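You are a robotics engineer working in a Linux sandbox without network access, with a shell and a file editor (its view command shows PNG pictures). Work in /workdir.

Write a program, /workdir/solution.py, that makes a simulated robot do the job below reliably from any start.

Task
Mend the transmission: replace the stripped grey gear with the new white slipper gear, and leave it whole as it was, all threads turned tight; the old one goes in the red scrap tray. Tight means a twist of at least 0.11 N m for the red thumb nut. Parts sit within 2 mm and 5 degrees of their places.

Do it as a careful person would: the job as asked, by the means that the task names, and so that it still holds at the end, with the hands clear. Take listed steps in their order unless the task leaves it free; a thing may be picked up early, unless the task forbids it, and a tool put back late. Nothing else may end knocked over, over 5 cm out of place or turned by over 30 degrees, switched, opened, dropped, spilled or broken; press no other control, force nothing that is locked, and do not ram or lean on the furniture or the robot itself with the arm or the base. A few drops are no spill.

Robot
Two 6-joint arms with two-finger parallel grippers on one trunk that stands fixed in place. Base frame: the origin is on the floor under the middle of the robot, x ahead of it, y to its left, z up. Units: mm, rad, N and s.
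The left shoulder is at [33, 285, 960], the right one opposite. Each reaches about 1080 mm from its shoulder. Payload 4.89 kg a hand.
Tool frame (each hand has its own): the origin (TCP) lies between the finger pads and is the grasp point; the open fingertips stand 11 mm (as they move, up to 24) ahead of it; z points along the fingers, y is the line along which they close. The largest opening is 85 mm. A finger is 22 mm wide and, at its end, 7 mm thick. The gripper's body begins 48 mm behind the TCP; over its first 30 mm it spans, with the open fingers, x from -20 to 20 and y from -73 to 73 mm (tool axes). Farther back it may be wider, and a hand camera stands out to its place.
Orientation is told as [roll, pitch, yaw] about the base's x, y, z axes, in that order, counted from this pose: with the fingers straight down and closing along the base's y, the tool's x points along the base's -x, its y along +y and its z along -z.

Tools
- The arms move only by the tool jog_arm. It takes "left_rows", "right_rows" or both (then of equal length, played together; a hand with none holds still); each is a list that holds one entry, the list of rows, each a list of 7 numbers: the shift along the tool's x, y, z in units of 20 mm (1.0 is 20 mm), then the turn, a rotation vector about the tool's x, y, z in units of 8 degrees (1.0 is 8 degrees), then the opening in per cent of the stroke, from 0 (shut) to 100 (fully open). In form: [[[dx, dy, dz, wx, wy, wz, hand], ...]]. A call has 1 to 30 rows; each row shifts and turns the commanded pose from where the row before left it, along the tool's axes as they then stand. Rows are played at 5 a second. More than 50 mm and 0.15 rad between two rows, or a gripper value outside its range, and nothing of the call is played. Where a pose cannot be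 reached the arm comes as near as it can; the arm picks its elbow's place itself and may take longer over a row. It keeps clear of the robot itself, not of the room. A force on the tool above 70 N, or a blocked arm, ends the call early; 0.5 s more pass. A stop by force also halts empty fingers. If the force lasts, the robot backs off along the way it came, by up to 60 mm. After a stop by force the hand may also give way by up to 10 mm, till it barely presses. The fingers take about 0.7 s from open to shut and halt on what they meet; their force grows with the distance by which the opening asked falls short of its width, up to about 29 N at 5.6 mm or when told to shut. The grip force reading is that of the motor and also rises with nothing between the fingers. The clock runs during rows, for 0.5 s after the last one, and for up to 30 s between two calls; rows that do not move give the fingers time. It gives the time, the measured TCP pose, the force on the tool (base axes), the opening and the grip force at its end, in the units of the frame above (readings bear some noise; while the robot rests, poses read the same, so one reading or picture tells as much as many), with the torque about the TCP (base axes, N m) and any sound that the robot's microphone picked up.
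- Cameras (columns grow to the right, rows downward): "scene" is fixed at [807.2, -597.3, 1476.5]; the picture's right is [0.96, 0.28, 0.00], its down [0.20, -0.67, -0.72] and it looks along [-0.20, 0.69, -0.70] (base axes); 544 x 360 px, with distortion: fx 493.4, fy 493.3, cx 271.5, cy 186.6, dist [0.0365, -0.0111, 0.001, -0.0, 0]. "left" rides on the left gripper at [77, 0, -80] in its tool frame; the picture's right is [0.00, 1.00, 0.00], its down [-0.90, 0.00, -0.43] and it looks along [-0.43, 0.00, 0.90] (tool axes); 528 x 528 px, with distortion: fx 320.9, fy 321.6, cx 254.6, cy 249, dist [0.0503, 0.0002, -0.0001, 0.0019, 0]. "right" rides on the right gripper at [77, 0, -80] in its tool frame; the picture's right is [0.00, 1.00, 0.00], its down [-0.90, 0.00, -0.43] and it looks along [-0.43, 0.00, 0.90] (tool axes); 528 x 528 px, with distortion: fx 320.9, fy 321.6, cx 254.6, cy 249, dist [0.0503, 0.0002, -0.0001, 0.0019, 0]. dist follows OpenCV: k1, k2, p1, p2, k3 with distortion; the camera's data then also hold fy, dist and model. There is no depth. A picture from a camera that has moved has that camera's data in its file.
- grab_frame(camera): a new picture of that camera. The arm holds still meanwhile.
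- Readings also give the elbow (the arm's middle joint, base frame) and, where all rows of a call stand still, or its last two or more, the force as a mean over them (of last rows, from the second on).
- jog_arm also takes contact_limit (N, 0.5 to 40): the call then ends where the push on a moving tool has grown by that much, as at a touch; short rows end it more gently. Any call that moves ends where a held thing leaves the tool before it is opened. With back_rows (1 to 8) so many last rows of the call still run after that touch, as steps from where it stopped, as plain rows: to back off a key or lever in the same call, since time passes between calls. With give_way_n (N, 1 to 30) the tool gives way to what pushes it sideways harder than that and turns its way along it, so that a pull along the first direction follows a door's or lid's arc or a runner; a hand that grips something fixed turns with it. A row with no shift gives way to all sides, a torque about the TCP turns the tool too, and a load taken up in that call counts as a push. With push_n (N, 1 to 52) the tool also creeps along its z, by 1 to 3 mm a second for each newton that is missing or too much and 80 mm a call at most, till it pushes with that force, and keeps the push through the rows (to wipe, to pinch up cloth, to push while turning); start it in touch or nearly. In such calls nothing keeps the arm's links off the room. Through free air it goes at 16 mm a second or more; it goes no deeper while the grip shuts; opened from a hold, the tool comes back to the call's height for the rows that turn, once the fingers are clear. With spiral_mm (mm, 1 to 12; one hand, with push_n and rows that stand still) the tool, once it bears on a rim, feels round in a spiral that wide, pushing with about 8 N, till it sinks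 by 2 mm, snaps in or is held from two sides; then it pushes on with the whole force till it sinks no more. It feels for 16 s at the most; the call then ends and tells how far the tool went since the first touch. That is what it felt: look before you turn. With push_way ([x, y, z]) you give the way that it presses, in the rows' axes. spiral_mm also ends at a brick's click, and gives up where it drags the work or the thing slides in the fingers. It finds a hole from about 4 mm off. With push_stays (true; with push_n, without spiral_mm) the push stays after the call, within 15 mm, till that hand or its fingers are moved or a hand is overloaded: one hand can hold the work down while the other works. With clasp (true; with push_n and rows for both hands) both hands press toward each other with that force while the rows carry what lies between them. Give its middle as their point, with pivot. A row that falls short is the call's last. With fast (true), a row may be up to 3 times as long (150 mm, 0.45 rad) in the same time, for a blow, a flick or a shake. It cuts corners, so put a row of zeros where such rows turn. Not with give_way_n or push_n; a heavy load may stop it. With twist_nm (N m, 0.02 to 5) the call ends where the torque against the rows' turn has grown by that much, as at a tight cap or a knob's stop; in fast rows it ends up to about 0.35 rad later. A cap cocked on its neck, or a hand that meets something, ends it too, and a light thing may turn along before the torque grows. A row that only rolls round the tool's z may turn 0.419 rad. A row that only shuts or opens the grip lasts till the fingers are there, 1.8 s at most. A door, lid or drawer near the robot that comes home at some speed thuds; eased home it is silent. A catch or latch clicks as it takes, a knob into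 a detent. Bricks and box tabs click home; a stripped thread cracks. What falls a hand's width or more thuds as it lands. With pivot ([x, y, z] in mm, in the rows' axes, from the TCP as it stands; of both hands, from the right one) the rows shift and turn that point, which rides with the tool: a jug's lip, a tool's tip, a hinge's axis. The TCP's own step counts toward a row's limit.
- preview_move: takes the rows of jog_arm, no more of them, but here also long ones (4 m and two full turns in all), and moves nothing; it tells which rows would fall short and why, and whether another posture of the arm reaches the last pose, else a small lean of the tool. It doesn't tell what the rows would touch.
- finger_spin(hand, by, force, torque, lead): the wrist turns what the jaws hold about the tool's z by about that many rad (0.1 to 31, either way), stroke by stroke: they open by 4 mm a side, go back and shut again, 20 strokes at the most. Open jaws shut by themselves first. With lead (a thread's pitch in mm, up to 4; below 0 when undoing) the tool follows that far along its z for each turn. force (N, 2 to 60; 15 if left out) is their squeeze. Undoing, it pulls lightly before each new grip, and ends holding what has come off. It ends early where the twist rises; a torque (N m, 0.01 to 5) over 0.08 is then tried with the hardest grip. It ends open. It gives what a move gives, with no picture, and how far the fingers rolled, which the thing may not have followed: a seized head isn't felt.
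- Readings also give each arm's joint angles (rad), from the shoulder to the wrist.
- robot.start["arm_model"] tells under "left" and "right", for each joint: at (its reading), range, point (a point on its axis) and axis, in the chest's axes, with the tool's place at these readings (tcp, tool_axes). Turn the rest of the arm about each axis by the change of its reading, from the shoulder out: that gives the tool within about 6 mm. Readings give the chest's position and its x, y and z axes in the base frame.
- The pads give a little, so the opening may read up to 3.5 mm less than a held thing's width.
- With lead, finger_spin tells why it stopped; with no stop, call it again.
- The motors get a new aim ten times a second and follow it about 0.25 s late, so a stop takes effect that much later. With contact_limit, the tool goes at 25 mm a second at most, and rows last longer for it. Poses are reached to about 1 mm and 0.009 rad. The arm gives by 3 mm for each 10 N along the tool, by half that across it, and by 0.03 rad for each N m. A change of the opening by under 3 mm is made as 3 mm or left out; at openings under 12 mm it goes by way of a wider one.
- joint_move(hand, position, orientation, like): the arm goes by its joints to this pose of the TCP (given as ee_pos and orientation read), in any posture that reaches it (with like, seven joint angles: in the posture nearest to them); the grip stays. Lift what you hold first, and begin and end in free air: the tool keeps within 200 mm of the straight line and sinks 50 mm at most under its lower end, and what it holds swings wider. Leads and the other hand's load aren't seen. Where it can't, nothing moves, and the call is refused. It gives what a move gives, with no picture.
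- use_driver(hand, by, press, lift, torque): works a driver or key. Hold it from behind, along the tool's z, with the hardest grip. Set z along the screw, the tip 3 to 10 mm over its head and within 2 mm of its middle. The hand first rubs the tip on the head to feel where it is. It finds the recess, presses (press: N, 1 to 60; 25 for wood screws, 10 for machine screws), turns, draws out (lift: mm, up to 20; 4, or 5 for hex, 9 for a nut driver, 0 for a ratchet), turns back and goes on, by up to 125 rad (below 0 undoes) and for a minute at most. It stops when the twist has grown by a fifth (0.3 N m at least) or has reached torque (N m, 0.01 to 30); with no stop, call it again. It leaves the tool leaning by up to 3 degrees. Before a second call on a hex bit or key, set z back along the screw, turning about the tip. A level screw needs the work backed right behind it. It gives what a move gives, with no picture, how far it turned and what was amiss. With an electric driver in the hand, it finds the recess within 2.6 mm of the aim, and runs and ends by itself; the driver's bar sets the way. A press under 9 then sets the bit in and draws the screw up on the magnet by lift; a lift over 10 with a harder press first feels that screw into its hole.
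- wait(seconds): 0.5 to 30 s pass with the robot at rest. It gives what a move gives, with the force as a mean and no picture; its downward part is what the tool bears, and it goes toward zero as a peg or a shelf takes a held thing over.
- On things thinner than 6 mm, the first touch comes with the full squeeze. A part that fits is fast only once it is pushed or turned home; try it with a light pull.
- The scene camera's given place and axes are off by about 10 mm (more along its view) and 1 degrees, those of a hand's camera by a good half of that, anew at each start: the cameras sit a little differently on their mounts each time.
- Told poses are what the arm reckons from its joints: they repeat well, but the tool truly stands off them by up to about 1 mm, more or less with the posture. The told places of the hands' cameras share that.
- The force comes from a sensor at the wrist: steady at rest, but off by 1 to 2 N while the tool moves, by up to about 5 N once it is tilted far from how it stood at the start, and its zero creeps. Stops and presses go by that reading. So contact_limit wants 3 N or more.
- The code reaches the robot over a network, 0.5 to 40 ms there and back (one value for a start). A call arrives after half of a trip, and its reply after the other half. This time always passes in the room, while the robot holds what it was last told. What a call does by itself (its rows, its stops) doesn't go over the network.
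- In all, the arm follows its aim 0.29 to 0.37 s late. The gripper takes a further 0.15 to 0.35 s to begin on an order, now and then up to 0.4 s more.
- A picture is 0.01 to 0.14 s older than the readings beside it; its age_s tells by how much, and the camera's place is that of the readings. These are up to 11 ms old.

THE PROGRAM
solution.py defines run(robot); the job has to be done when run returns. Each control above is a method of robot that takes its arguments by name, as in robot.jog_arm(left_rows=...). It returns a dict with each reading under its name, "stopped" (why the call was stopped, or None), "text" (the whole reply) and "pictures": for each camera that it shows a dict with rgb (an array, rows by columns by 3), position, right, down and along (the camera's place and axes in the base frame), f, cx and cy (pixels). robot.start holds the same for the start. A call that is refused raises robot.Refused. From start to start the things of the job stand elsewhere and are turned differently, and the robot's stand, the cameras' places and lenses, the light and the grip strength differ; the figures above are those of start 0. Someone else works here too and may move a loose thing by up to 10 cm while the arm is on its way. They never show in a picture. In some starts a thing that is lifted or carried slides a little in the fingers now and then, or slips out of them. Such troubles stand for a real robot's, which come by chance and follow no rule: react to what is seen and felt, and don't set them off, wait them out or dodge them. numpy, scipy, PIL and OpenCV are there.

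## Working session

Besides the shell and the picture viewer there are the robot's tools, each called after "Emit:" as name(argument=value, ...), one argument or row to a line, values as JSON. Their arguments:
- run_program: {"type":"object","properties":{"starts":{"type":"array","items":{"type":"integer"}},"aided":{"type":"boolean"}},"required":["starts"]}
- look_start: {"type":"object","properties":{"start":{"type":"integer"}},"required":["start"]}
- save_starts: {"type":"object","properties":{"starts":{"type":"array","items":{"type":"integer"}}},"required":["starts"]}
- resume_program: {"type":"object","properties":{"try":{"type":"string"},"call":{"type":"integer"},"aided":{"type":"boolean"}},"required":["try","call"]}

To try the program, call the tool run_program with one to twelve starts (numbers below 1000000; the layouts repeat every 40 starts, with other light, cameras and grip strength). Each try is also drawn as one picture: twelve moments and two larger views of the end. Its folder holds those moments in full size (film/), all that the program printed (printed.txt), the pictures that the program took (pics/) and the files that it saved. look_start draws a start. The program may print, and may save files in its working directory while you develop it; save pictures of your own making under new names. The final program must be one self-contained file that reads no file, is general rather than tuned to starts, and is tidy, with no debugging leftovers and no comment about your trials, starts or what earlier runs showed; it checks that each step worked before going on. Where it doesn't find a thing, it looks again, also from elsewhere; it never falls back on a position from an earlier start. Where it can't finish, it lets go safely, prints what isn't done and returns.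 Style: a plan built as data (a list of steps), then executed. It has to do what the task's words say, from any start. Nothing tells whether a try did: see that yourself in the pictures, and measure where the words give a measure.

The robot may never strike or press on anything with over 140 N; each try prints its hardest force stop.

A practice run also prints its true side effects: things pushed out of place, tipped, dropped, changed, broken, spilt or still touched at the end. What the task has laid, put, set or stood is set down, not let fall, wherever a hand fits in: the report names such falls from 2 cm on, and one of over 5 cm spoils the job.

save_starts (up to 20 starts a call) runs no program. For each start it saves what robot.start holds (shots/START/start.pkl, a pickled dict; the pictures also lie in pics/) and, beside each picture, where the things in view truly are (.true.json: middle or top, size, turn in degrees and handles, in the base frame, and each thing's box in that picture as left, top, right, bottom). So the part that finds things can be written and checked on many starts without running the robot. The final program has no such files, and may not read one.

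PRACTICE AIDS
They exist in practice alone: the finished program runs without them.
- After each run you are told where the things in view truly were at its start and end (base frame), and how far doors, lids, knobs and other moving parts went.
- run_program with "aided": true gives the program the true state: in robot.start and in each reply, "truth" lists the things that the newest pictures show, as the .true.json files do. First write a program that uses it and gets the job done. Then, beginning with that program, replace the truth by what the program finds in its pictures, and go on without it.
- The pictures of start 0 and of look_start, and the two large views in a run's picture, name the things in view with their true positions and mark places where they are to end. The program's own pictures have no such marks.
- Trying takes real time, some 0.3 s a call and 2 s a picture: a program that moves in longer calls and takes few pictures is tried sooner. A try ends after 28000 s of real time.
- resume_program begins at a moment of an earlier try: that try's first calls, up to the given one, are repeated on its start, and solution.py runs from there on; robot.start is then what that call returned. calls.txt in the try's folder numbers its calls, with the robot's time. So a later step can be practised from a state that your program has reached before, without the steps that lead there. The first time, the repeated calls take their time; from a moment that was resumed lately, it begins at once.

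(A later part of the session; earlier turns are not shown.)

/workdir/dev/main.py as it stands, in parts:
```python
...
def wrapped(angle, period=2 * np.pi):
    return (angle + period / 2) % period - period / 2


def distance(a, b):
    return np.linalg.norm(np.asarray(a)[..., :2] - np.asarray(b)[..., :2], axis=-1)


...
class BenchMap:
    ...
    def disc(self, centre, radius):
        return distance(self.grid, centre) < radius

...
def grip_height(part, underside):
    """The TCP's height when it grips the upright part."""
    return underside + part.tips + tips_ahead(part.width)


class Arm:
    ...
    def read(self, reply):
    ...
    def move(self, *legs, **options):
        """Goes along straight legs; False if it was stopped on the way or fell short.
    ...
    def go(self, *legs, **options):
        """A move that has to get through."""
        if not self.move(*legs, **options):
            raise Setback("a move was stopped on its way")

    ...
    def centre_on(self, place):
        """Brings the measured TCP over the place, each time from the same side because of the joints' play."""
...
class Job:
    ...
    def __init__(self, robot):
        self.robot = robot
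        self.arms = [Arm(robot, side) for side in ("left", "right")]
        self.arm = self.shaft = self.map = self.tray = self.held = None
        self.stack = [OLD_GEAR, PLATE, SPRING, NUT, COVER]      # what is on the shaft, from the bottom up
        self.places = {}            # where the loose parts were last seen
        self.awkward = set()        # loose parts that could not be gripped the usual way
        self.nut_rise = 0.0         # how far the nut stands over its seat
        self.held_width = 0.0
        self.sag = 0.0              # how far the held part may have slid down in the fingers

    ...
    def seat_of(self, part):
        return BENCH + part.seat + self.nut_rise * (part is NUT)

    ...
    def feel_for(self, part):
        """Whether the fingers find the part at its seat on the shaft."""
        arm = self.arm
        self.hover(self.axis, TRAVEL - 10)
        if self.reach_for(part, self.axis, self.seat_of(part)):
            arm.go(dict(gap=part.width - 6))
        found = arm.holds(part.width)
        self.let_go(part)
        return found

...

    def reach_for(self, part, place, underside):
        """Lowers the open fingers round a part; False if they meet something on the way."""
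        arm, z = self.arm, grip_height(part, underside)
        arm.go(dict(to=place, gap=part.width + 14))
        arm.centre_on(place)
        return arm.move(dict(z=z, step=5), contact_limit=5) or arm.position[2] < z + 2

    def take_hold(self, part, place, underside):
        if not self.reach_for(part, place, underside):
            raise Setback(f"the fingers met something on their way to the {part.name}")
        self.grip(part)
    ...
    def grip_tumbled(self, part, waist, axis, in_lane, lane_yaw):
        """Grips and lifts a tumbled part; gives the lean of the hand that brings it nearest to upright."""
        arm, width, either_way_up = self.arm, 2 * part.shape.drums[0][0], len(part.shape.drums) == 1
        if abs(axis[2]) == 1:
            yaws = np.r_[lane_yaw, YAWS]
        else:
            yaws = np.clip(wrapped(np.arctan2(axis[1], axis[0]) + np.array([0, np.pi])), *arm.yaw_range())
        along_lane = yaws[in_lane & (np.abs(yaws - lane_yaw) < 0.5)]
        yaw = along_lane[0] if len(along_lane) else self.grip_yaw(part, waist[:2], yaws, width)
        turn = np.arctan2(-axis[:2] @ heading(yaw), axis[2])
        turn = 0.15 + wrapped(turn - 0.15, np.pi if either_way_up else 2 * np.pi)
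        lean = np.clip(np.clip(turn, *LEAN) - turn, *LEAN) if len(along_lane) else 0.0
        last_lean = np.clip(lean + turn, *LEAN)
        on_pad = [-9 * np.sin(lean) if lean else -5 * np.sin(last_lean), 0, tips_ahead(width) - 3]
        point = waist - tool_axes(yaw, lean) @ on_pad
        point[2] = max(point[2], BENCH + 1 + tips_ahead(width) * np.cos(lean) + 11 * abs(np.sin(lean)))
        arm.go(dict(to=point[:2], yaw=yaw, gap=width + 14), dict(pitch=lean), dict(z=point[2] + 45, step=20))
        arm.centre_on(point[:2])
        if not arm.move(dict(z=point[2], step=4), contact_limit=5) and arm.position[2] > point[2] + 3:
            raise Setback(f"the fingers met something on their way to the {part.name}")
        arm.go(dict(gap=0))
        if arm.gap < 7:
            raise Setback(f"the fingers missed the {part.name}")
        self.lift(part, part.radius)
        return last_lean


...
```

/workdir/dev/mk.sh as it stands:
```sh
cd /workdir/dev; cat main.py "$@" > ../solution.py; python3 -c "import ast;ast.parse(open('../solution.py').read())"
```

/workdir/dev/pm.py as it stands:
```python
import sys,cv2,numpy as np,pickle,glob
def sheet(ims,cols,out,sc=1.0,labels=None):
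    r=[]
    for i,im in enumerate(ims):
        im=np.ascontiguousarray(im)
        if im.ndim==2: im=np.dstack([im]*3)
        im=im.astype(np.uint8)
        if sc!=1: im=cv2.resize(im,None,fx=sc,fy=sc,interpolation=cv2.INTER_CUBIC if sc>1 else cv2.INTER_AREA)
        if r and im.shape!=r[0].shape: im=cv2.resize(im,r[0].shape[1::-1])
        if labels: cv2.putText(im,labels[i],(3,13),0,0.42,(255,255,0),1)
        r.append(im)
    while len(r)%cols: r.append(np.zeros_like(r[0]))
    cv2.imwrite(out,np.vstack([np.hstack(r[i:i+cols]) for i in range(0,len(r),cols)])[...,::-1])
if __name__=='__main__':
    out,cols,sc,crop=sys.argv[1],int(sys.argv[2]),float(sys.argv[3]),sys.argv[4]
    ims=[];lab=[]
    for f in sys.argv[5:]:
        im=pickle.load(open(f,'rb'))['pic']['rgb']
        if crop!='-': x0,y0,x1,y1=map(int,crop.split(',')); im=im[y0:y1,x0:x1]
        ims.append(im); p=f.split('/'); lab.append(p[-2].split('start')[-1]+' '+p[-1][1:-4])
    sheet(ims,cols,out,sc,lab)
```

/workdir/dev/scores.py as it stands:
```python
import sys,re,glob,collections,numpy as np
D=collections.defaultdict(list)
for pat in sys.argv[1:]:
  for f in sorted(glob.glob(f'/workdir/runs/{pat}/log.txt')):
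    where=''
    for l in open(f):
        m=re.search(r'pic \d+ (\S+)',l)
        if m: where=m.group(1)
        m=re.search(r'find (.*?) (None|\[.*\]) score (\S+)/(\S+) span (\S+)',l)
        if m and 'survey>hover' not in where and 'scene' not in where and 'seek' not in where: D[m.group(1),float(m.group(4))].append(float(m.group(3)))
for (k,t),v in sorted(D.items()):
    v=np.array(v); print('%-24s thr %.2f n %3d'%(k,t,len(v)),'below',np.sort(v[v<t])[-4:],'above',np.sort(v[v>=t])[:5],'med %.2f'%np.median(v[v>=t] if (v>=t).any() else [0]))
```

```bash
cd /workdir/runs; for s in 323 324 326 320; do f=024_start$s/log.txt; echo "== $s"; grep -B2 -E "SETBACK (the fingers met|a move was)" $f | cut -c1-170 | head -4;  grep -B14 -E "SETBACK (the fingers met|a move was)" $f | grep " pic " | head -2; done
```

```text
== 323
[252.8 #151] r recover>stand_up>grip_tumbled>centre_on [614.5 -33.5 823. ] yaw 0.01 gap 34.8 sq 0.0 f [ 0.1 -0.1 -0.2] tw 0.01 
[255.3 #152] r recover>stand_up>grip_tumbled [614.8 -33.2 794.3] yaw 0.01 gap 34.8 sq 0.2 f [ 0.1 -0.3  1.5] tw 0.01 stopped in row 10 (right hand): TOUCH
[255.3 #152] SETBACK the fingers met something on their way to the thumb nut
--
[243.3 #146]   pic 33 recover>stand_up>find_tumbled>close_looks>hover>look
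[246.2 #149]   pic 34 recover>stand_up>find_tumbled>close_looks>hover>look
== 324
[372.4 #243] r pick_up>take_hold>reach_for>centre_on [ 694.1 -104.7  798.3] yaw 2.21 gap 30.0 sq 0.0 f [-0.1 -0.6  0. ] tw -0.01 
[373.7 #244] r pick_up>take_hold>reach_for [ 693.9 -104.5  792.2] yaw 2.21 gap 30.0 sq 0.3 f [ 0.6 -0.4  0.7] tw -0.01 stopped in row 3 (right hand): TOUCH
[373.7 #244] SETBACK the fingers met something on their way to the pressure plate
[364.8 #237]   pic 54 pick_up>hover>look
[369.3 #240]   pic 55 pick_up>look
== 326
[207.9 #136] r pick_up>take_hold>reach_for>centre_on [ 604.5 -130.2  799.8] yaw 1.20 gap 34.8 sq 0.1 f [ 0.3 -0.4  0.5] tw 0.0 
[208.9 #137] r pick_up>take_hold>reach_for [ 605.  -130.1  797.6] yaw 1.20 gap 34.8 sq 0.1 f [-0.9 -1.1 -0.2] tw 0.0 stopped in row 3 (right hand): TOUCH
[208.9 #137] SETBACK the fingers met something on their way to the thumb nut
[200.9 #130]   pic 27 pick_up>hover>look
[205.0 #133]   pic 28 pick_up>look
== 320
[177.1 #105] r pick_up [792.8  17.4 841. ] yaw -0.80 gap 34.3 sq 0.1 f [ 0.3 -0.2 -0.1] tw 0.04 
[179.6 #106] r pick_up [792.9  17.7 807.2] yaw -0.80 gap 34.3 sq 0.1 f [ 0.8 -0.8  0.5] tw 0.03 stopped in row 10 (right hand): TOUCH
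[179.6 #106] SETBACK a move was stopped on its way
[167.6 #98]   pic 20 pick_up>hover>look
[171.8 #101]   pic 21 pick_up>look
```

```bash
cd /workdir/runs; python3 ../dev/pm.py /tmp/a.png 4 0.7 - 024_start323/s033* 024_start324/s054* 024_start326/s027* 024_start320/s020* 024_start323/s034* 024_start324/s055* 024_start326/s028* 024_start320/s021*
```

```text
(no output)
```

View /tmp/a.png

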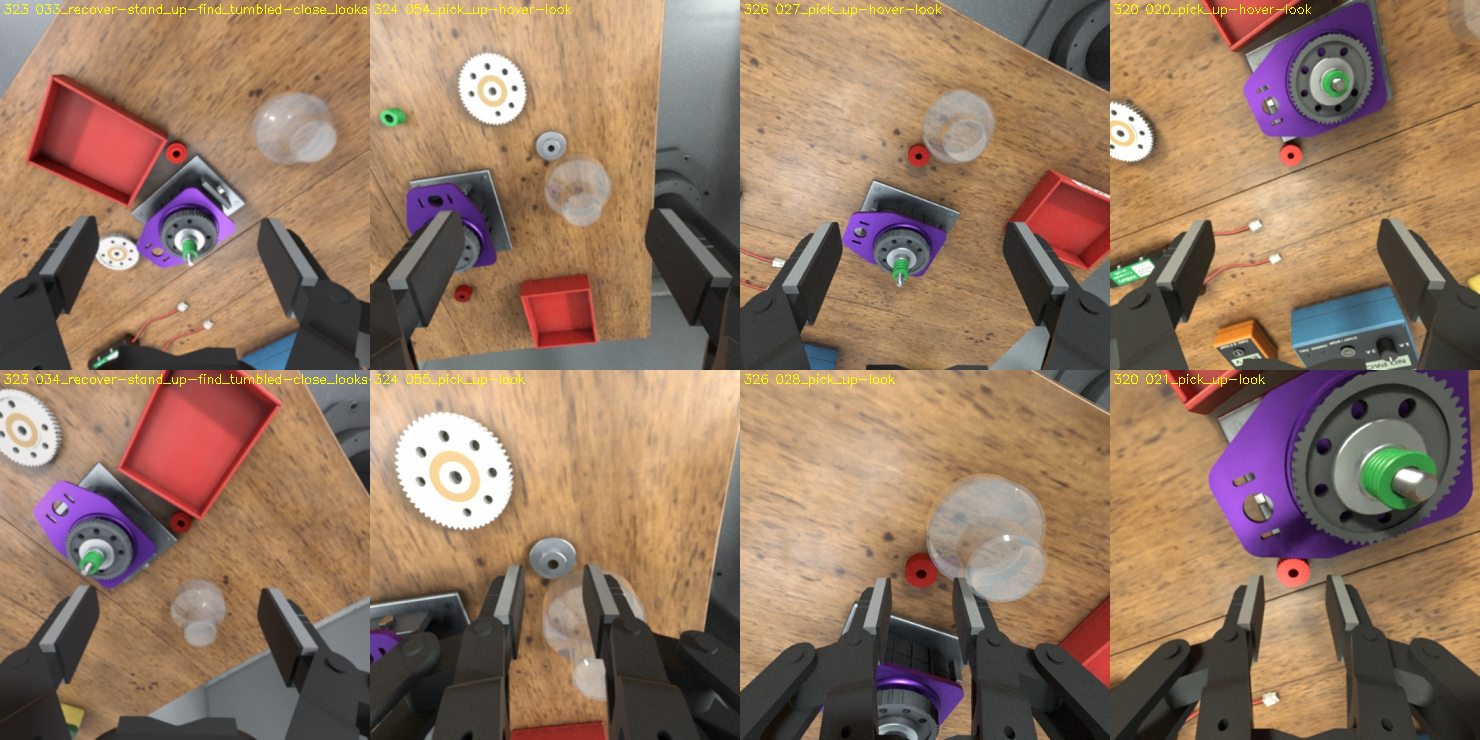

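```bash
cd /workdir/dev; python3 - <<'E'
s=open('main.py').read()
def rep(a,b):
    global s
    assert s.count(a)==1,(s.count(a),a)
    s=s.replace(a,b)
rep('''    def reach_for(self, part, place, underside):
        """Lowers the open fingers round a part; False if they meet something on the way."""
        arm, z = self.arm, grip_height(part, underside)
        arm.go(dict(to=place, gap=part.width + 14))
        arm.centre_on(place)
        return arm.move(dict(z=z, step=5), contact_limit=5) or arm.position[2] < z + 2

    def take_hold(self, part, place, underside):
        if not self.reach_for(part, place, underside):
''','''    def reach_round(self, width, place, z):
        """Lowers the open fingers round a thing; False if they meet something on the way, which is noted."""
        arm = self.arm
        arm.go(dict(to=place, gap=width + 14))
        arm.centre_on(place)
        if arm.move(dict(z=z, step=5), contact_limit=5) or arm.position[2] < z + 2:
            return True
        for side in (-1, 1):
            self.map.blocked |= self.map.disc(arm.position + side * (width / 2 + 14) * arm.axes[:, 1], 8)
        return False

    def take_hold(self, part, place, underside):
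        if not self.reach_round(part.width, place, grip_height(part, underside)):
''')
rep('''        if self.reach_for(part, self.axis, self.seat_of(part)):''','''        if self.reach_round(part.width, self.axis, grip_height(part, self.seat_of(part))):''')
rep('''        arm.centre_on(point[:2])
        if not arm.move(dict(z=point[2], step=4), contact_limit=5) and arm.position[2] > point[2] + 3:
''','''        if not self.reach_round(width, point[:2], point[2]):
''')
open('main.py','w').write(s)
E
grep -n "reach_for" main.py; sed -n '/def grip_yaw/,/return max/p' main.py
```

```text
    def grip_yaw(self, part, place, choices=YAWS, width=None):
        """The turn of the hand that keeps fingers, body and camera best clear of the things around."""
        room, spread = self.map.room(self.other_things(part)), (width or part.width) / 2 + 14
        tall = [(self.shaft, 45)] + [(at, 25) for other, at in self.places.items() if other is COVER is not part]

        def worth(yaw):
            ahead, across = -heading(yaw), heading(yaw + np.pi / 2)
            fingers = min(room[self.map.cell_of(place + side * spread * across + edge * ahead)]
                          for side in (-1, 1) for edge in (-8, 8))
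            body = min(distance(place + offset, at) - radius for at, radius in tall
                       for offset in (55 * across, -55 * across, 45 * ahead, 85 * ahead))
            return 3 * min(fingers, 16) + min(body, 35) - 3 * abs(yaw)

        return max(choices, key=worth)
```

```bash
cd /workdir/dev; python3 - <<'E'
s=open('main.py').read()
def rep(a,b):
    global s
    assert s.count(a)==1,(s.count(a),a)
    s=s.replace(a,b)
rep('''        for side in (-1, 1):
            self.map.blocked |= self.map.disc(arm.position + side * (width / 2 + 14) * arm.axes[:, 1], 8)
        return False
''','''        self.bumps.append((place, arm.yaw))
        return False
''')
rep('''            return 3 * min(fingers, 16) + min(body, 35) - 3 * abs(yaw)
''','''            bumps = sum(distance(place, at) < 15 and abs(wrapped(yaw - turn, np.pi)) < 0.4 for at, turn in self.bumps)
            return 3 * min(fingers, 16) + min(body, 35) - 3 * abs(yaw) - 60 * bumps
''')
rep('''        self.nut_rise = 0.0         # how far''','''        self.bumps = []             # places and turns of the hand at which its fingers met something
        self.nut_rise = 0.0         # how far''')
open('main.py','w').write(s)
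E
awk 'length>120{print FILENAME": "FNR}' main.py; python3 -c "import main"; cp main.py main_v3.py; sh mk.sh wrap.py
```

```text
(no output)
```

Emit:
run_program(
  starts=[121,328,329,330,331,332,333,334,335,336,337,338],
  aided=true,
)

```text
start 121: the program ran to its end; ended at 556 s after 323 calls; force stops 0; side effects: none; picture: runs/025_start121/film.png
truly, at the start (base frame, mm): white slipper gear middle [867.0, -147.0, 754.0], turned -29.0 degrees; silver pressure plate middle [792.0, 85.0, 807.0], turned -45.0 degrees; green slipper spring middle [792.0, 85.0, 818.0], turned -45.0 degrees; red thumb nut middle [792.0, 85.0, 829.0], turned -45.0 degrees; clear gear cover middle [792.0, 85.0, 815.0], turned -45.0 degrees; stripped grey gear middle [792.0, 85.0, 798.0], turned -45.0 degrees; red scrap tray top [888.0, 113.0, 757.0], turned -131.0 degrees; sponge middle [912.0, 403.0, 765.0]
truly, at the end (base frame, mm): white slipper gear middle [792.0, 85.0, 798.0], turned -62.0 degrees; silver pressure plate middle [792.0, 85.0, 807.0], turned -47.0 degrees; green slipper spring middle [792.0, 85.0, 818.0], turned -49.0 degrees; red thumb nut middle [792.0, 85.0, 829.0], turned 42.0 degrees; clear gear cover middle [792.0, 85.0, 815.0], turned -45.0 degrees; stripped grey gear middle [891.0, 115.0, 761.0], turned -86.0 degrees; red scrap tray top [888.0, 113.0, 757.0], turned -131.0 degrees; red scrap tray middle [889.0, 114.0, 764.0], turned -131.0 degrees; green pack plug middle [960.0, 83.0, 753.0], turned 49.0 degrees; green pack lead middle [997.0, 42.0, 753.0]; gold pack plug middle [998.0, 122.0, 753.0], turned 49.0 degrees; gold pack lead middle [1036.0, 81.0, 753.0]; green label pack middle [1064.0, -25.0,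 758.0], turned -45.0 degrees; gold label pack middle [1103.0, 14.0, 758.0], turned -45.0 degrees; pack charger middle [1071.0, 265.0, 776.0], turned -45.0 degrees; pack checker middle [1170.0, 145.0, 765.0], turned -45.0 degrees
truly, parts that move: charge current dial turns from -60 (shut) to 60 (open) degrees: 0 at the start, 0 to 0 on the way, 0 at the end; charger start key slides from 0 (shut) to 2 (open) mm: -0 at the start, -0 to -0 on the way, -0 at the end; load test key slides from 0 (shut) to 2 (open) mm: -0 at the start, -0 to -0 on the way, -0 at the end
Setback: the white gear slipped out
The transmission is mended.

start 328: the program ran to its end; ended at 509 s after 300 calls; force stops 0; side effects: none; picture: runs/025_start328/film.png
truly, at the start (base frame, mm): white slipper gear middle [879.0, -33.0, 754.0], turned -143.0 degrees; silver pressure plate middle [792.0, 85.0, 807.0], turned -45.0 degrees; green slipper spring middle [792.0, 85.0, 818.0], turned -45.0 degrees; red thumb nut middle [792.0, 85.0, 829.0], turned -45.0 degrees; clear gear cover middle [792.0, 85.0, 815.0], turned -45.0 degrees; stripped grey gear middle [792.0, 85.0, 798.0], turned -45.0 degrees; red scrap tray top [711.0, 6.0, 754.0], turned -25.0 degrees; sponge middle [912.0, 403.0, 765.0]; red scrap tray middle [711.0, 6.0, 761.0], turned -25.0 degrees; charge current dial middle [1026.0, 274.0, 806.0], turned to 0.0 degrees (shut -60.0, open 60.0); charger start key middle [1058.0, 242.0, 800.0], slid to -0.0 (shut 0.0, open 2.0); gold pack plug middle [998.0, 122.0, 753.0], turned 49.0 degrees; pack charger middle [1071.0, 265.0, 776.0], turned -45.0 degrees
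truly, at the end (base frame, mm): white slipper gear middle [792.0, 84.0, 798.0], turned -121.0 degrees; silver pressure plate middle [792.0, 85.0, 807.0], turned -47.0 degrees; green slipper spring middle [792.0, 85.0, 818.0], turned -62.0 degrees; red thumb nut middle [792.0, 85.0, 829.0], turned 33.0 degrees; clear gear cover middle [792.0, 85.0, 815.0], turned -45.0 degrees; stripped grey gear middle [714.0, 6.0, 758.0], turned 21.0 degrees; red scrap tray top [711.0, 6.0, 754.0], turned -25.0 degrees; red scrap tray middle [711.0, 6.0, 761.0], turned -25.0 degrees; green pack plug middle [960.0, 83.0, 753.0], turned 49.0 degrees; green pack lead middle [997.0, 42.0, 753.0]; gold pack plug middle [998.0, 122.0, 753.0], turned 49.0 degrees; gold pack lead middle [1036.0, 81.0, 753.0]; green label pack middle [1064.0, -25.0, 758.0], turned -45.0 degrees; gold label pack middle [1103.0, 14.0, 758.0], turned -45.0 degrees; pack charger middle [1071.0, 265.0, 776.0], turned -45.0 degrees; pack checker middle [1170.0, 145.0, 765.0], turned -45.0 degrees
truly, parts that move: charge current dial turns from -60 (shut) to 60 (open) degrees: 0 at the start, 0 to 0 on the way, 0 at the end; charger start key slides from 0 (shut) to 2 (open) mm: -0 at the start, -0 to -0 on the way, -0 at the end; load test key slides from 0 (shut) to 2 (open) mm: -0 at the start, -0 to -0 on the way, -0 at the end
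The transmission is mended.

start 329: the program ran to its end; ended at 481 s after 304 calls; force stops 0; side effects: none; picture: runs/025_start329/film.png
truly, at the start (base frame, mm): white slipper gear middle [829.0, -129.0, 754.0], turned -168.0 degrees; silver pressure plate middle [686.0, -21.0, 807.0], turned -45.0 degrees; green slipper spring middle [686.0, -21.0, 818.0], turned -45.0 degrees; red thumb nut middle [686.0, -21.0, 829.0], turned -45.0 degrees; clear gear cover middle [686.0, -21.0, 815.0], turned -45.0 degrees; stripped grey gear middle [686.0, -21.0, 798.0], turned -45.0 degrees; red scrap tray top [777.0, 20.0, 757.0], turned -72.0 degrees; red scrap tray middle [777.0, 20.0, 764.0], turned -72.0 degrees; green pack lead middle [891.0, -64.0, 753.0]; green pack plug middle [854.0, -22.0, 753.0], turned 49.0 degrees
truly, at the end (base frame, mm): white slipper gear middle [686.0, -21.0, 798.0], turned -124.0 degrees; silver pressure plate middle [686.0, -21.0, 807.0], turned -58.0 degrees; green slipper spring middle [685.0, -21.0, 818.0], turned -21.0 degrees; red thumb nut middle [686.0, -21.0, 829.0], turned 49.0 degrees; clear gear cover middle [686.0, -21.0, 815.0], turned -45.0 degrees; stripped grey gear middle [780.0, 21.0, 761.0], turned -27.0 degrees; red scrap tray top [777.0, 20.0, 757.0], turned -72.0 degrees; red scrap tray middle [777.0, 20.0, 764.0], turned -72.0 degrees; green pack plug middle [854.0, -22.0, 753.0], turned 49.0 degrees; green pack lead middle [891.0, -64.0, 753.0]; gold pack plug middle [892.0, 17.0, 753.0], turned 49.0 degrees; gold pack lead middle [930.0, -25.0, 753.0]; charge current dial middle [920.0, 168.0, 806.0], turned to 0.0 degrees (shut -60.0, open 60.0); charger start key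 middle [952.0, 136.0, 800.0], slid to -0.0 (shut 0.0, open 2.0); green label pack middle [958.0, -130.0, 758.0], turned -45.0 degrees; gold label pack middle [997.0, -92.0, 758.0], turned -45.0 degrees
truly, parts that move: charge current dial turns from -60 (shut) to 60 (open) degrees: 0 at the start, 0 to 0 on the way, 0 at the end; charger start key slides from 0 (shut) to 2 (open) mm: -0 at the start, -0 to -0 on the way, -0 at the end; load test key slides from 0 (shut) to 2 (open) mm: -0 at the start, -0 to -0 on the way, -0 at the end
Setback: the white gear sits askew in the fingers
Setback: the white gear slipped out
The transmission is mended.

start 330: the program ran to its end; ended at 466 s after 288 calls; force stops 0; side effects: none; picture: runs/025_start330/film.png
truly, at the start (base frame, mm): white slipper gear middle [627.0, -81.0, 754.0], turned 159.0 degrees; silver pressure plate middle [651.0, 85.0, 807.0], turned -45.0 degrees; green slipper spring middle [651.0, 85.0, 818.0], turned -45.0 degrees; red thumb nut middle [651.0, 85.0, 829.0], turned -45.0 degrees; clear gear cover middle [651.0, 85.0, 815.0], turned -45.0 degrees; stripped grey gear middle [651.0, 85.0, 798.0], turned -45.0 degrees; red scrap tray top [481.0, 141.0, 754.0], turned -45.0 degrees; sponge middle [771.0, 403.0, 765.0]; charge current dial middle [885.0, 274.0, 806.0], turned to 0.0 degrees (shut -60.0, open 60.0); charger start key middle [916.0, 242.0, 800.0], slid to -0.0 (shut 0.0, open 2.0); red scrap tray middle [481.0, 141.0, 761.0], turned -45.0 degrees; pack charger middle [930.0, 265.0, 776.0], turned -45.0 degrees; gold pack plug middle [857.0, 122.0, 753.0], turned 49.0 degrees; green pack plug middle [818.0, 83.0, 753.0], turned 49.0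 degrees
truly, at the end (base frame, mm): white slipper gear middle [650.0, 85.0, 798.0], turned -122.0 degrees; silver pressure plate middle [650.0, 85.0, 807.0], turned -58.0 degrees; green slipper spring middle [651.0, 85.0, 818.0], turned -74.0 degrees; red thumb nut middle [651.0, 85.0, 829.0], turned 50.0 degrees; clear gear cover middle [651.0, 85.0, 815.0], turned -45.0 degrees; stripped grey gear middle [483.0, 141.0, 758.0], turned 0.0 degrees; red scrap tray top [481.0, 141.0, 754.0], turned -45.0 degrees; green pack plug middle [818.0, 83.0, 753.0], turned 49.0 degrees; red scrap tray middle [481.0, 141.0, 761.0], turned -45.0 degrees; green pack lead middle [855.0, 42.0, 753.0]; gold pack plug middle [857.0, 122.0, 753.0], turned 49.0 degrees; gold pack lead middle [894.0, 81.0, 753.0]; charge current dial middle [885.0, 274.0, 806.0], turned to 0.0 degrees (shut -60.0, open 60.0); charger start key middle [916.0, 242.0, 800.0], slid to -0.0 (shut 0.0, open 2.0); green label pack middle [923.0, -25.0, 758.0], turned -45.0 degrees; gold label pack middle [962.0, 14.0, 758.0], turned -45.0 degrees
truly, parts that move: charge current dial turns from -60 (shut) to 60 (open) degrees: 0 at the start, 0 to 0 on the way, 0 at the end; charger start key slides from 0 (shut) to 2 (open) mm: -0 at the start, -0 to -0 on the way, -0 at the end; load test key slides from 0 (shut) to 2 (open) mm: -0 at the start, -0 to -0 on the way, -0 at the end
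The transmission is mended.

start 331: the program ran to its end; ended at 456 s after 275 calls; force stops 0; side effects: none; picture: runs/025_start331/film.png
truly, at the start (base frame, mm): white slipper gear middle [838.0, -37.0, 754.0], turned 36.0 degrees; silver pressure plate middle [721.0, 14.0, 807.0], turned -45.0 degrees; green slipper spring middle [721.0, 14.0, 818.0], turned -45.0 degrees; red thumb nut middle [721.0, 14.0, 829.0], turned -45.0 degrees; clear gear cover middle [721.0, 14.0, 815.0], turned -45.0 degrees; stripped grey gear middle [721.0, 14.0, 798.0], turned -45.0 degrees; red scrap tray top [552.0, 71.0, 754.0], turned -45.0 degrees; sponge middle [841.0, 332.0, 765.0]; red scrap tray middle [552.0, 71.0, 761.0], turned -45.0 degrees; charge current dial middle [955.0, 203.0, 806.0], turned to 0.0 degrees (shut -60.0, open 60.0)
truly, at the end (base frame, mm): white slipper gear middle [721.0, 14.0, 798.0], turned 13.0 degrees; silver pressure plate middle [721.0, 14.0, 807.0], turned -47.0 degrees; red thumb nut middle [721.0, 14.0, 829.0], turned 46.0 degrees; clear gear cover middle [721.0, 14.0, 815.0], turned -45.0 degrees; stripped grey gear middle [554.0, 71.0, 758.0], turned 0.0 degrees; red scrap tray top [552.0, 71.0, 754.0], turned -45.0 degrees; green pack plug middle [889.0, 13.0, 753.0], turned 49.0 degrees; red scrap tray middle [552.0, 71.0, 761.0], turned -45.0 degrees; green pack lead middle [926.0, -29.0, 753.0]; gold pack plug middle [928.0, 52.0, 753.0], turned 49.0 degrees; gold pack lead middle [965.0, 10.0, 753.0]; charge current dial middle [955.0, 203.0, 806.0], turned to 0.0 degrees (shut -60.0, open 60.0); charger start key middle [987.0, 171.0, 800.0], slid to -0.0 (shut 0.0, open 2.0); green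 label pack middle [993.0, -95.0, 758.0], turned -45.0 degrees; gold label pack middle [1032.0, -57.0, 758.0], turned -45.0 degrees; pack charger middle [1001.0, 194.0, 776.0], turned -45.0 degrees
truly, parts that move: charge current dial turns from -60 (shut) to 60 (open) degrees: 0 at the start, 0 to 0 on the way, 0 at the end; charger start key slides from 0 (shut) to 2 (open) mm: -0 at the start, -0 to -0 on the way, -0 at the end; load test key slides from 0 (shut) to 2 (open) mm: -0 at the start, -0 to -0 on the way, -0 at the end
The transmission is mended.

start 332: the program ran to its end; ended at 486 s after 286 calls; force stops 0; side effects: none; picture: runs/025_start332/film.png
truly, at the start (base frame, mm): white slipper gear middle [750.0, -124.0, 754.0], turned 147.0 degrees; silver pressure plate middle [686.0, -21.0, 807.0], turned -45.0 degrees; green slipper spring middle [686.0, -21.0, 818.0], turned -45.0 degrees; red thumb nut middle [686.0, -21.0, 829.0], turned -45.0 degrees; clear gear cover middle [686.0, -21.0, 815.0], turned -45.0 degrees; stripped grey gear middle [686.0, -21.0, 798.0], turned -45.0 degrees; red scrap tray top [516.0, 36.0, 754.0], turned -45.0 degrees; sponge middle [806.0, 297.0, 765.0]; red scrap tray middle [516.0, 36.0, 761.0], turned -45.0 degrees; charge current dial middle [920.0, 168.0, 806.0], turned to 0.0 degrees (shut -60.0, open 60.0)
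truly, at the end (base frame, mm): white slipper gear middle [686.0, -21.0, 798.0], turned 21.0 degrees; silver pressure plate middle [686.0, -21.0, 807.0], turned -47.0 degrees; green slipper spring middle [686.0, -21.0, 818.0], turned 120.0 degrees; red thumb nut middle [686.0, -21.0, 829.0], turned 46.0 degrees; clear gear cover middle [686.0, -21.0, 815.0], turned -45.0 degrees; stripped grey gear middle [518.0, 35.0, 758.0], turned 0.0 degrees; red scrap tray top [516.0, 36.0, 754.0], turned -45.0 degrees; green pack plug middle [854.0, -22.0, 753.0], turned 49.0 degrees; red scrap tray middle [516.0, 36.0, 761.0], turned -45.0 degrees; green pack lead middle [891.0, -64.0, 753.0]; gold pack plug middle [892.0, 17.0, 753.0], turned 49.0 degrees; gold pack lead middle [930.0, -25.0, 753.0]; charge current dial middle [920.0, 168.0, 806.0], turned to 0.0 degrees (shut -60.0, open 60.0); charger start key middle [952.0, 136.0, 800.0], slid to -0.0 (shut 0.0, open 2.0); green label pack middle [958.0, -130.0, 758.0], turned -45.0 degrees; gold label pack middle [997.0, -92.0, 758.0], turned -45.0 degrees
truly, parts that move: charge current dial turns from -60 (shut) to 60 (open) degrees: 0 at the start, 0 to 0 on the way, 0 at the end; charger start key slides from 0 (shut) to 2 (open) mm: -0 at the start, -0 to -0 on the way, -0 at the end; load test key slides from 0 (shut) to 2 (open) mm: -0 at the start, -0 to -0 on the way, -0 at the end
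The transmission is mended.

start 333: the program ran to its end; ended at 459 s after 273 calls; force stops 0; side effects: none; picture: runs/025_start333/film.png
truly, at the start (base frame, mm): white slipper gear middle [856.0, 48.0, 754.0], turned 132.0 degrees; silver pressure plate middle [721.0, 85.0, 807.0], turned -45.0 degrees; green slipper spring middle [721.0, 85.0, 818.0], turned -45.0 degrees; red thumb nut middle [721.0, 85.0, 829.0], turned -45.0 degrees; clear gear cover middle [721.0, 85.0, 815.0], turned -45.0 degrees; stripped grey gear middle [721.0, 85.0, 798.0], turned -45.0 degrees; red scrap tray top [552.0, 141.0, 754.0], turned -45.0 degrees; red scrap tray middle [552.0, 141.0, 761.0], turned -45.0 degrees
truly, at the end (base frame, mm): white slipper gear middle [722.0, 85.0, 798.0], turned 108.0 degrees; silver pressure plate middle [721.0, 85.0, 807.0], turned -46.0 degrees; green slipper spring middle [721.0, 85.0, 818.0], turned -49.0 degrees; red thumb nut middle [721.0, 85.0, 829.0], turned 62.0 degrees; clear gear cover middle [721.0, 85.0, 815.0], turned -45.0 degrees; stripped grey gear middle [554.0, 140.0, 758.0], turned 1.0 degrees; red scrap tray top [552.0, 141.0, 754.0], turned -45.0 degrees; green pack plug middle [889.0, 83.0, 753.0], turned 49.0 degrees; red scrap tray middle [552.0, 141.0, 761.0], turned -45.0 degrees; green pack lead middle [926.0, 42.0, 753.0]; gold pack plug middle [928.0, 122.0, 753.0], turned 49.0 degrees; gold pack lead middle [965.0, 81.0, 753.0]; green label pack middle [993.0, -25.0, 758.0], turned -45.0 degrees; gold label pack middle [1032.0, 14.0, 758.0], turned -45.0 degrees; pack charger middle [1001.0, 265.0, 776.0], turned -45.0 degrees; pack checker middle [1100.0, 145.0, 765.0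], turned -45.0 degrees
truly, parts that move: charge current dial turns from -60 (shut) to 60 (open) degrees: 0 at the start, 0 to 0 on the way, 0 at the end; charger start key slides from 0 (shut) to 2 (open) mm: -0 at the start, -0 to -0 on the way, -0 at the end; load test key slides from 0 (shut) to 2 (open) mm: -0 at the start, -0 to -0 on the way, -0 at the end
The transmission is mended.

start 334: the program ran to its end; ended at 533 s after 318 calls; force stops 0; side effects: none; picture: runs/025_start334/film.png
truly, at the start (base frame, mm): white slipper gear middle [843.0, -72.0, 754.0], turned 137.0 degrees; silver pressure plate middle [792.0, 85.0, 807.0], turned -45.0 degrees; green slipper spring middle [792.0, 85.0, 818.0], turned -45.0 degrees; red thumb nut middle [792.0, 85.0, 829.0], turned -45.0 degrees; clear gear cover middle [792.0, 85.0, 815.0], turned -45.0 degrees; stripped grey gear middle [792.0, 85.0, 798.0], turned -45.0 degrees; red scrap tray top [709.0, 21.0, 754.0], turned 118.0 degrees; red scrap tray middle [709.0, 21.0, 761.0], turned 118.0 degrees
truly, at the end (base frame, mm): white slipper gear middle [792.0, 85.0, 798.0], turned -167.0 degrees; silver pressure plate middle [792.0, 85.0, 807.0], turned -48.0 degrees; green slipper spring middle [791.0, 85.0, 818.0], turned -51.0 degrees; red thumb nut middle [792.0, 85.0, 829.0], turned 63.0 degrees; clear gear cover middle [792.0, 85.0, 815.0], turned -45.0 degrees; stripped grey gear middle [711.0, 21.0, 758.0], turned -17.0 degrees; red scrap tray top [709.0, 20.0, 754.0], turned 118.0 degrees; red scrap tray middle [709.0, 20.0, 761.0], turned 118.0 degrees; green pack plug middle [960.0, 83.0, 753.0], turned 49.0 degrees; green pack lead middle [997.0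, 42.0, 753.0]; gold pack plug middle [998.0, 122.0, 753.0], turned 49.0 degrees; gold pack lead middle [1036.0, 81.0, 753.0]; green label pack middle [1064.0, -25.0, 758.0], turned -45.0 degrees; gold label pack middle [1103.0, 14.0, 758.0], turned -45.0 degrees; pack charger middle [1071.0, 265.0, 776.0], turned -45.0 degrees; pack checker middle [1170.0, 145.0, 765.0], turned -45.0 degrees
truly, parts that move: charge current dial turns from -60 (shut) to 60 (open) degrees: 0 at the start, 0 to 0 on the way, 0 at the end; charger start key slides from 0 (shut) to 2 (open) mm: -0 at the start, -0 to -0 on the way, -0 at the end
The transmission is mended.

start 335: the program ran to its end; ended at 516 s after 300 calls; force stops 0; side effects: none; picture: runs/025_start335/film.png
truly, at the start (base frame, mm): white slipper gear middle [832.0, -111.0, 754.0], turned 9.0 degrees; silver pressure plate middle [721.0, 85.0, 807.0], turned -45.0 degrees; green slipper spring middle [721.0, 85.0, 818.0], turned -45.0 degrees; red thumb nut middle [721.0, 85.0, 829.0], turned -45.0 degrees; clear gear cover middle [721.0, 85.0, 815.0], turned -45.0 degrees; stripped grey gear middle [721.0, 85.0, 798.0], turned -45.0 degrees; red scrap tray top [654.0, -40.0, 754.0], turned 113.0 degrees; red scrap tray middle [654.0, -40.0, 761.0], turned 113.0 degrees; sponge middle [841.0, 403.0, 765.0]; green pack plug middle [889.0, 83.0, 753.0], turned 49.0 degrees; charge current dial middle [955.0, 274.0, 806.0], turned to 0.0 degrees (shut -60.0, open 60.0)
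truly, at the end (base frame, mm): white slipper gear middle [721.0, 85.0, 798.0], turned 54.0 degrees; silver pressure plate middle [721.0, 85.0, 807.0], turned -47.0 degrees; green slipper spring middle [721.0, 84.0, 818.0], turned -49.0 degrees; red thumb nut middle [721.0, 85.0, 829.0], turned 59.0 degrees; clear gear cover middle [721.0, 85.0, 815.0], turned -45.0 degrees; stripped grey gear middle [655.0, -41.0, 758.0], turned -23.0 degrees; red scrap tray top [654.0, -40.0, 754.0], turned 113.0 degrees; red scrap tray middle [654.0, -40.0, 761.0], turned 113.0 degrees; green pack plug middle [889.0, 83.0, 753.0], turned 49.0 degrees; green pack lead middle [926.0, 42.0, 753.0]; gold pack plug middle [928.0, 122.0, 753.0], turned 49.0 degrees; gold pack lead middle [965.0, 81.0, 753.0]; green label pack middle [993.0, -25.0, 758.0], turned -45.0 degrees; gold label pack middle [1032.0, 14.0, 758.0], turned -45.0 degrees; pack charger middle [1001.0, 265.0, 776.0], turned -45.0 degrees; pack checker middle [1100.0, 145.0, 765.0], turned -45.0 degrees
truly, parts that move: charge current dial turns from -60 (shut) to 60 (open) degrees: 0 at the start, 0 to 0 on the way, 0 at the end; charger start key slides from 0 (shut) to 2 (open) mm: -0 at the start, -0 to -0 on the way, -0 at the end; load test key slides from 0 (shut) to 2 (open) mm: -0 at the start, -0 to -0 on the way, -0 at the end
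The transmission is mended.

start 336: the program ran to its end; ended at 478 s after 287 calls; force stops 0; side effects: none; picture: runs/025_start336/film.png
truly, at the start (base frame, mm): white slipper gear middle [753.0, -105.0, 754.0], turned -122.0 degrees; silver pressure plate middle [721.0, 14.0, 807.0], turned -45.0 degrees; green slipper spring middle [721.0, 14.0, 818.0], turned -45.0 degrees; red thumb nut middle [721.0, 14.0, 829.0], turned -45.0 degrees; clear gear cover middle [721.0, 14.0, 815.0], turned -45.0 degrees; stripped grey gear middle [721.0, 14.0, 798.0], turned -45.0 degrees; red scrap tray top [552.0, 71.0, 754.0], turned -45.0 degrees; sponge middle [841.0, 332.0, 765.0]; charge current dial middle [955.0, 203.0, 806.0], turned to 0.0 degrees (shut -60.0, open 60.0); red scrap tray middle [552.0, 71.0, 761.0], turned -45.0 degrees; charger start key middle [987.0, 171.0, 800.0], slid to -0.0 (shut 0.0, open 2.0)
truly, at the end (base frame, mm): white slipper gear middle [721.0, 14.0, 798.0], turned -88.0 degrees; silver pressure plate middle [721.0, 14.0, 807.0], turned -47.0 degrees; green slipper spring middle [721.0, 14.0, 818.0], turned -48.0 degrees; red thumb nut middle [721.0, 14.0, 829.0], turned 49.0 degrees; clear gear cover middle [721.0, 14.0, 815.0], turned -45.0 degrees; stripped grey gear middle [553.0, 71.0, 758.0], turned 0.0 degrees; red scrap tray top [552.0, 71.0, 754.0], turned -45.0 degrees; green pack plug middle [889.0, 13.0, 753.0], turned 49.0 degrees; red scrap tray middle [552.0, 71.0, 761.0], turned -45.0 degrees; green pack lead middle [926.0, -29.0, 753.0]; gold pack plug middle [928.0, 52.0, 753.0], turned 49.0 degrees; gold pack lead middle [965.0, 10.0, 753.0]; green label pack middle [993.0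, -95.0, 758.0], turned -45.0 degrees; gold label pack middle [1032.0, -57.0, 758.0], turned -45.0 degrees; pack charger middle [1001.0, 194.0, 776.0], turned -45.0 degrees
truly, parts that move: charge current dial turns from -60 (shut) to 60 (open) degrees: 0 at the start, 0 to 0 on the way, 0 at the end; charger start key slides from 0 (shut) to 2 (open) mm: -0 at the start, -0 to -0 on the way, -0 at the end
The transmission is mended.

start 337: the program ran to its end; ended at 506 s after 298 calls; force stops 0; side effects: none; picture: runs/025_start337/film.png
truly, at the start (base frame, mm): white slipper gear middle [797.0, -97.0, 754.0], turned -128.0 degrees; silver pressure plate middle [792.0, 85.0, 807.0], turned -45.0 degrees; red thumb nut middle [792.0, 85.0, 829.0], turned -45.0 degrees; clear gear cover middle [792.0, 85.0, 815.0], turned -45.0 degrees; stripped grey gear middle [792.0, 85.0, 798.0], turned -45.0 degrees; red scrap tray top [622.0, 141.0, 754.0], turned -45.0 degrees; red scrap tray middle [622.0, 141.0, 761.0], turned -45.0 degrees
truly, at the end (base frame, mm): white slipper gear middle [792.0, 85.0, 798.0], turned -61.0 degrees; silver pressure plate middle [792.0, 85.0, 807.0], turned -60.0 degrees; green slipper spring middle [792.0, 85.0, 818.0], turned -53.0 degrees; red thumb nut middle [792.0, 85.0, 829.0], turned 42.0 degrees; clear gear cover middle [792.0, 85.0, 815.0], turned -45.0 degrees; stripped grey gear middle [624.0, 141.0, 758.0], turned 0.0 degrees; red scrap tray top [622.0, 141.0, 754.0], turned -45.0 degrees; green pack plug middle [960.0, 83.0, 753.0], turned 49.0 degrees; red scrap tray middle [622.0, 141.0, 761.0], turned -45.0 degrees; green pack lead middle [997.0, 42.0, 753.0]; gold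 pack plug middle [998.0, 122.0, 753.0], turned 49.0 degrees; gold pack lead middle [1036.0, 81.0, 753.0]; charge current dial middle [1026.0, 274.0, 806.0], turned to 0.0 degrees (shut -60.0, open 60.0); charger start key middle [1058.0, 242.0, 800.0], slid to -0.0 (shut 0.0, open 2.0); green label pack middle [1064.0, -25.0, 758.0], turned -45.0 degrees; gold label pack middle [1103.0, 14.0, 758.0], turned -45.0 degrees
truly, parts that move: charge current dial turns from -60 (shut) to 60 (open) degrees: 0 at the start, 0 to 0 on the way, 0 at the end; charger start key slides from 0 (shut) to 2 (open) mm: -0 at the start, -0 to -0 on the way, -0 at the end; load test key slides from 0 (shut) to 2 (open) mm: -0 at the start, -0 to -0 on the way, -0 at the end
The transmission is mended.

start 338: the program ran to its end; ended at 511 s after 307 calls; force stops 0; side effects: none; picture: runs/025_start338/film.png
truly, at the start (base frame, mm): white slipper gear middle [821.0, -174.0, 754.0], turned -177.0 degrees; silver pressure plate middle [686.0, 49.0, 807.0], turned -45.0 degrees; green slipper spring middle [686.0, 49.0, 818.0], turned -45.0 degrees; red thumb nut middle [686.0, 49.0, 829.0], turned -45.0 degrees; clear gear cover middle [686.0, 49.0, 815.0], turned -45.0 degrees; stripped grey gear middle [686.0, 49.0, 798.0], turned -45.0 degrees; red scrap tray top [653.0, -100.0, 754.0], turned 80.0 degrees; red scrap tray middle [653.0, -100.0, 761.0], turned 80.0 degrees
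truly, at the end (base frame, mm): white slipper gear middle [686.0, 50.0, 798.0], turned -178.0 degrees; silver pressure plate middle [686.0, 50.0, 807.0], turned -48.0 degrees; green slipper spring middle [686.0, 50.0, 818.0], turned -67.0 degrees; red thumb nut middle [686.0, 49.0, 829.0], turned 80.0 degrees; clear gear cover middle [686.0, 49.0, 815.0], turned -45.0 degrees; stripped grey gear middle [653.0, -100.0, 758.0], turned -55.0 degrees; red scrap tray top [653.0, -100.0, 754.0], turned 80.0 degrees; red scrap tray middle [653.0, -100.0, 761.0], turned 80.0 degrees; green pack plug middle [854.0, 48.0, 753.0], turned 49.0 degrees; green pack lead middle [891.0, 7.0, 753.0]; gold pack plug middle [892.0, 87.0, 753.0], turned 49.0 degrees; gold pack lead middle [930.0, 45.0, 753.0]; charger start key middle [952.0, 206.0, 800.0], slid to -0.0 (shut 0.0, open 2.0); green label pack middle [958.0, -60.0, 758.0], turned -45.0 degrees; gold label pack middle [997.0, -21.0, 758.0], turned -45.0 degrees; pack charger middle [965.0, 230.0, 776.0], turned -45.0 degrees
truly, parts that move: charge current dial turns from -60 (shut) to 60 (open) degrees: 0 at the start, 0 to 0 on the way, 0 at the end; charger start key slides from 0 (shut) to 2 (open) mm: -0 at the start, -0 to -0 on the way, -0 at the end; load test key slides from 0 (shut) to 2 (open) mm: -0 at the start, -0 to -0 on the way, -0 at the end
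The transmission is mended.
```

```bash
cd /workdir/runs; grep -h BORNE 025*/log.txt | awk '{printf "%s ", $NF}'; echo; grep -h "heard" 025*/log.txt | sed 's/.*heard/heard/' | cut -c1-60 | sort | uniq -c; for s in 121 329; do grep -B3 -A12 "SETBACK" 025_start$s/log.txt | grep -v -E " pic |centre_on" | cut -c1-150 | head -34; echo; done; cd ..; python3 dev/scores.py '025*'
```

```text
0.160 0.230 0.140 0.160 0.140 0.160 0.200 0.130 0.190 0.150 0.150 0.210 0.240 
     12 heard: pop
      1 heard: snap stopped in row 19 (left hand): TOUCH
      2 heard: snap stopped in row 19 (right hand): TOUCH
      7 heard: snap stopped in row 20 (left hand): TOUCH
      2 heard: snap stopped in row 20 (right hand): TOUCH
[255.4 #146] r fit>put_on>pick_up>lift [ 866.5 -148.1  863.4] yaw 2.00 gap 53.5 sq 27.9 f [ 0.  -0.2 -0.4] tw 0.0 
[257.7 #147] r fit>put_on>line_up [827. -27. 863.] yaw 0.96 gap 0.0 sq 7.3 f [ 0.  -0.6 -0.4] tw 0.0 stopped in row 9 (right hand): the held thing lef
[259.1 #148] r fit>put_on>line_up>settle [826.9 -27.  863.1] yaw 0.96 gap 0.0 sq 16.0 f [-0.1 -0.6 -0.1] tw 0.01 
[259.1 #148] SETBACK the white gear slipped out
[260.6 #149] r recover>free_the_hand [826.9 -27.  863.1] yaw 0.96 gap 12.0 sq 0.1 f [-0.1 -0.5 -0.3] tw 0.0 
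[261.7 #150] r recover>free_the_hand>rise [826.8 -26.9 880.2] yaw 0.96 gap 12.0 sq 0.1 f [-0.3 -0.5 -0.4] tw 0.01 
[263.0 #151] r recover>search>wide_looks>hover [826.6 -26.8 880.1] yaw -0.00 gap 12.0 sq 0.0 f [-0.5 -0.2  0.5] tw 0.01 
[265.3 #152] r recover>search>wide_looks>hover [826.6 -26.7 880.2] yaw -0.00 gap 85.2 sq 0.1 f [-0.3 -0.5  0. ] tw 0.0 
[265.3 #153]       TRUE new [838.0, -58.0, 754.0] yaw -61.0 tilt 0
[265.3 #153]       find white gear.loose [837.6 -58.2] score 0.85/0.60 span 200
[269.1 #154] r recover>stands_near>close_looks>hover [837.7 -57.8 879.8] yaw -1.60 gap 85.2 sq 0.0 f [-0.1 -0.2  0. ] tw 0.0 
[270.7 #156] r recover>stands_near>close_looks>hover [837.8 -57.7 879.9] yaw 0.00 gap 85.2 sq 0.1 f [-0.2 -0.1 -0.2] tw 0.0 
[272.0 #157] r recover>stands_near>close_looks>hover [837.7 -57.6 879.8] yaw 0.00 gap 85.2 sq 0.1 f [-0.3 -0.1 -0.4] tw 0.0 

[218.0 #134]       TRUE new [686.0, -21.0, 853.0] yaw -135.0 tilt 0
[218.0 #134]       find white gear.held [691.8 -21.7] score 0.48/0.33 span 6
[218.0 #134] SETBACK the white gear sits askew in the fingers
[219.0 #135] r recover>free_the_hand [685.4 -21.1 863.1] yaw 0.00 gap 52.0 sq 27.3 f [ 0.4 -0.2 -0.2] tw 0.0 
[220.3 #136] r recover>free_the_hand>park [ 763.9 -129.5  863.7] yaw 0.00 gap 47.5 sq 2.0 f [-0.2  0.5  0.2] tw -0.01 
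[220.3 #136] SETBACK the white gear slipped out
[220.6 #137] r recover>free_the_hand [ 762.7 -129.2  863.5] yaw 0.00 gap 37.9 sq 2.2 f [0.4 0.7 0. ] tw 0.0 stopped in row 1 (right hand): the held th
[221.9 #138] r recover>free_the_hand>settle [ 762.6 -129.3  863.5] yaw 0.00 gap 0.0 sq 19.1 f [ 0.3  0.5 -0.1] tw 0.0 
[222.9 #139] r recover>free_the_hand>rise [ 762.8 -129.4  880.3] yaw 0.00 gap 0.0 sq 19.1 f [ 0.4 -0.3  0.2] tw 0.0 
[224.1 #140] r recover>search>wide_looks>hover [ 764.4 -129.7  879.9] yaw 0.00 gap 85.2 sq 1.5 f [-0.1  0.3  0.2] tw 0.01 
[224.1 #141]       TRUE new [738.0, -132.0, 754.0] yaw -134.0 tilt 0
[224.1 #141]       find white gear.loose [ 737.4 -132. ] score 0.94/0.60 span 200
[227.8 #142] r recover>stands_near>close_looks>hover [ 737.7 -132.2  879.8] yaw -1.60 gap 85.2 sq 0.0 f [0.1 0.  0. ] tw -0.01 
[229.3 #144] r recover>stands_near>close_looks>hover [ 737.6 -132.1  879.9] yaw 0.00 gap 85.2 sq 0.0 f [ 0.3  0.1 -0.5] tw -0.01 
[230.5 #145] r recover>stands_near>close_looks>hover [ 737.6 -132.1  879.8] yaw -0.00 gap 85.2 sq 0.2 f [ 0.2 -0.2 -0.4] tw -0.01 

bare                     thr 0.75 n  18 below [] above [0.89 0.9  0.9  0.9  0.9 ] med 0.91
box                      thr 0.28 n  36 below [0.1  0.11 0.15 0.15] above [] med 0.00
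box                      thr 0.40 n 108 below [0.38 0.39 0.39 0.39] above [0.41 0.41 0.42 0.42 0.43] med 0.56
cover.fitted             thr 0.22 n  36 below [] above [0.39 0.39 0.4  0.41 0.41] med 0.43
cover.held               thr 0.25 n  12 below [] above [0.27 0.28 0.28 0.29 0.3 ] med 0.30
cover.loose              thr 0.49 n  36 below [] above [0.6  0.62 0.62 0.62 0.62] med 0.65
grey gear.loose          thr 0.64 n  24 below [] above [0.81 0.82 0.82 0.83 0.83] med 0.88
pressure plate.fitted    thr 0.25 n  24 below [] above [0.52 0.59 0.6  0.6  0.64] med 0.82
pressure plate.held      thr 0.55 n  12 below [] above [0.92 0.92 0.92 0.92 0.93] med 0.95
pressure plate.loose     thr 0.68 n  38 below [] above [0.85 0.85 0.86 0.87 0.87] med 0.92
spring.fitted            thr 0.50 n  24 below [] above [0.68 0.69 0.69 0.7  0.7 ] med 0.73
spring.held              thr 0.55 n  12 below [] above [0.84 0.88 0.88 0.89 0.9 ] med 0.91
spring.loose             thr 0.85 n  38 below [] above [0.96 0.97 0.97 0.98 0.98] med 0.98
thumb nut.fitted         thr 0.45 n  60 below [] above [0.64 0.69 0.69 0.72 0.73] med 0.86
thumb nut.held           thr 0.42 n  12 below [] above [0.61 0.63 0.66 0.66 0.7 ] med 0.74
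thumb nut.loose          thr 0.80 n  36 below [0.1  0.11 0.15 0.15] above [] med 0.00
white gear.fitted        thr 0.22 n  12 below [] above [0.79 0.8  0.81 0.81 0.81] med 0.82
white gear.held          thr 0.33 n  13 below [] above [0.48 0.84 0.85 0.86 0.86] med 0.88
white gear.loose         thr 0.60 n  36 below [] above [0.72 0.74 0.77 0.82 0.83] med 0.90
```

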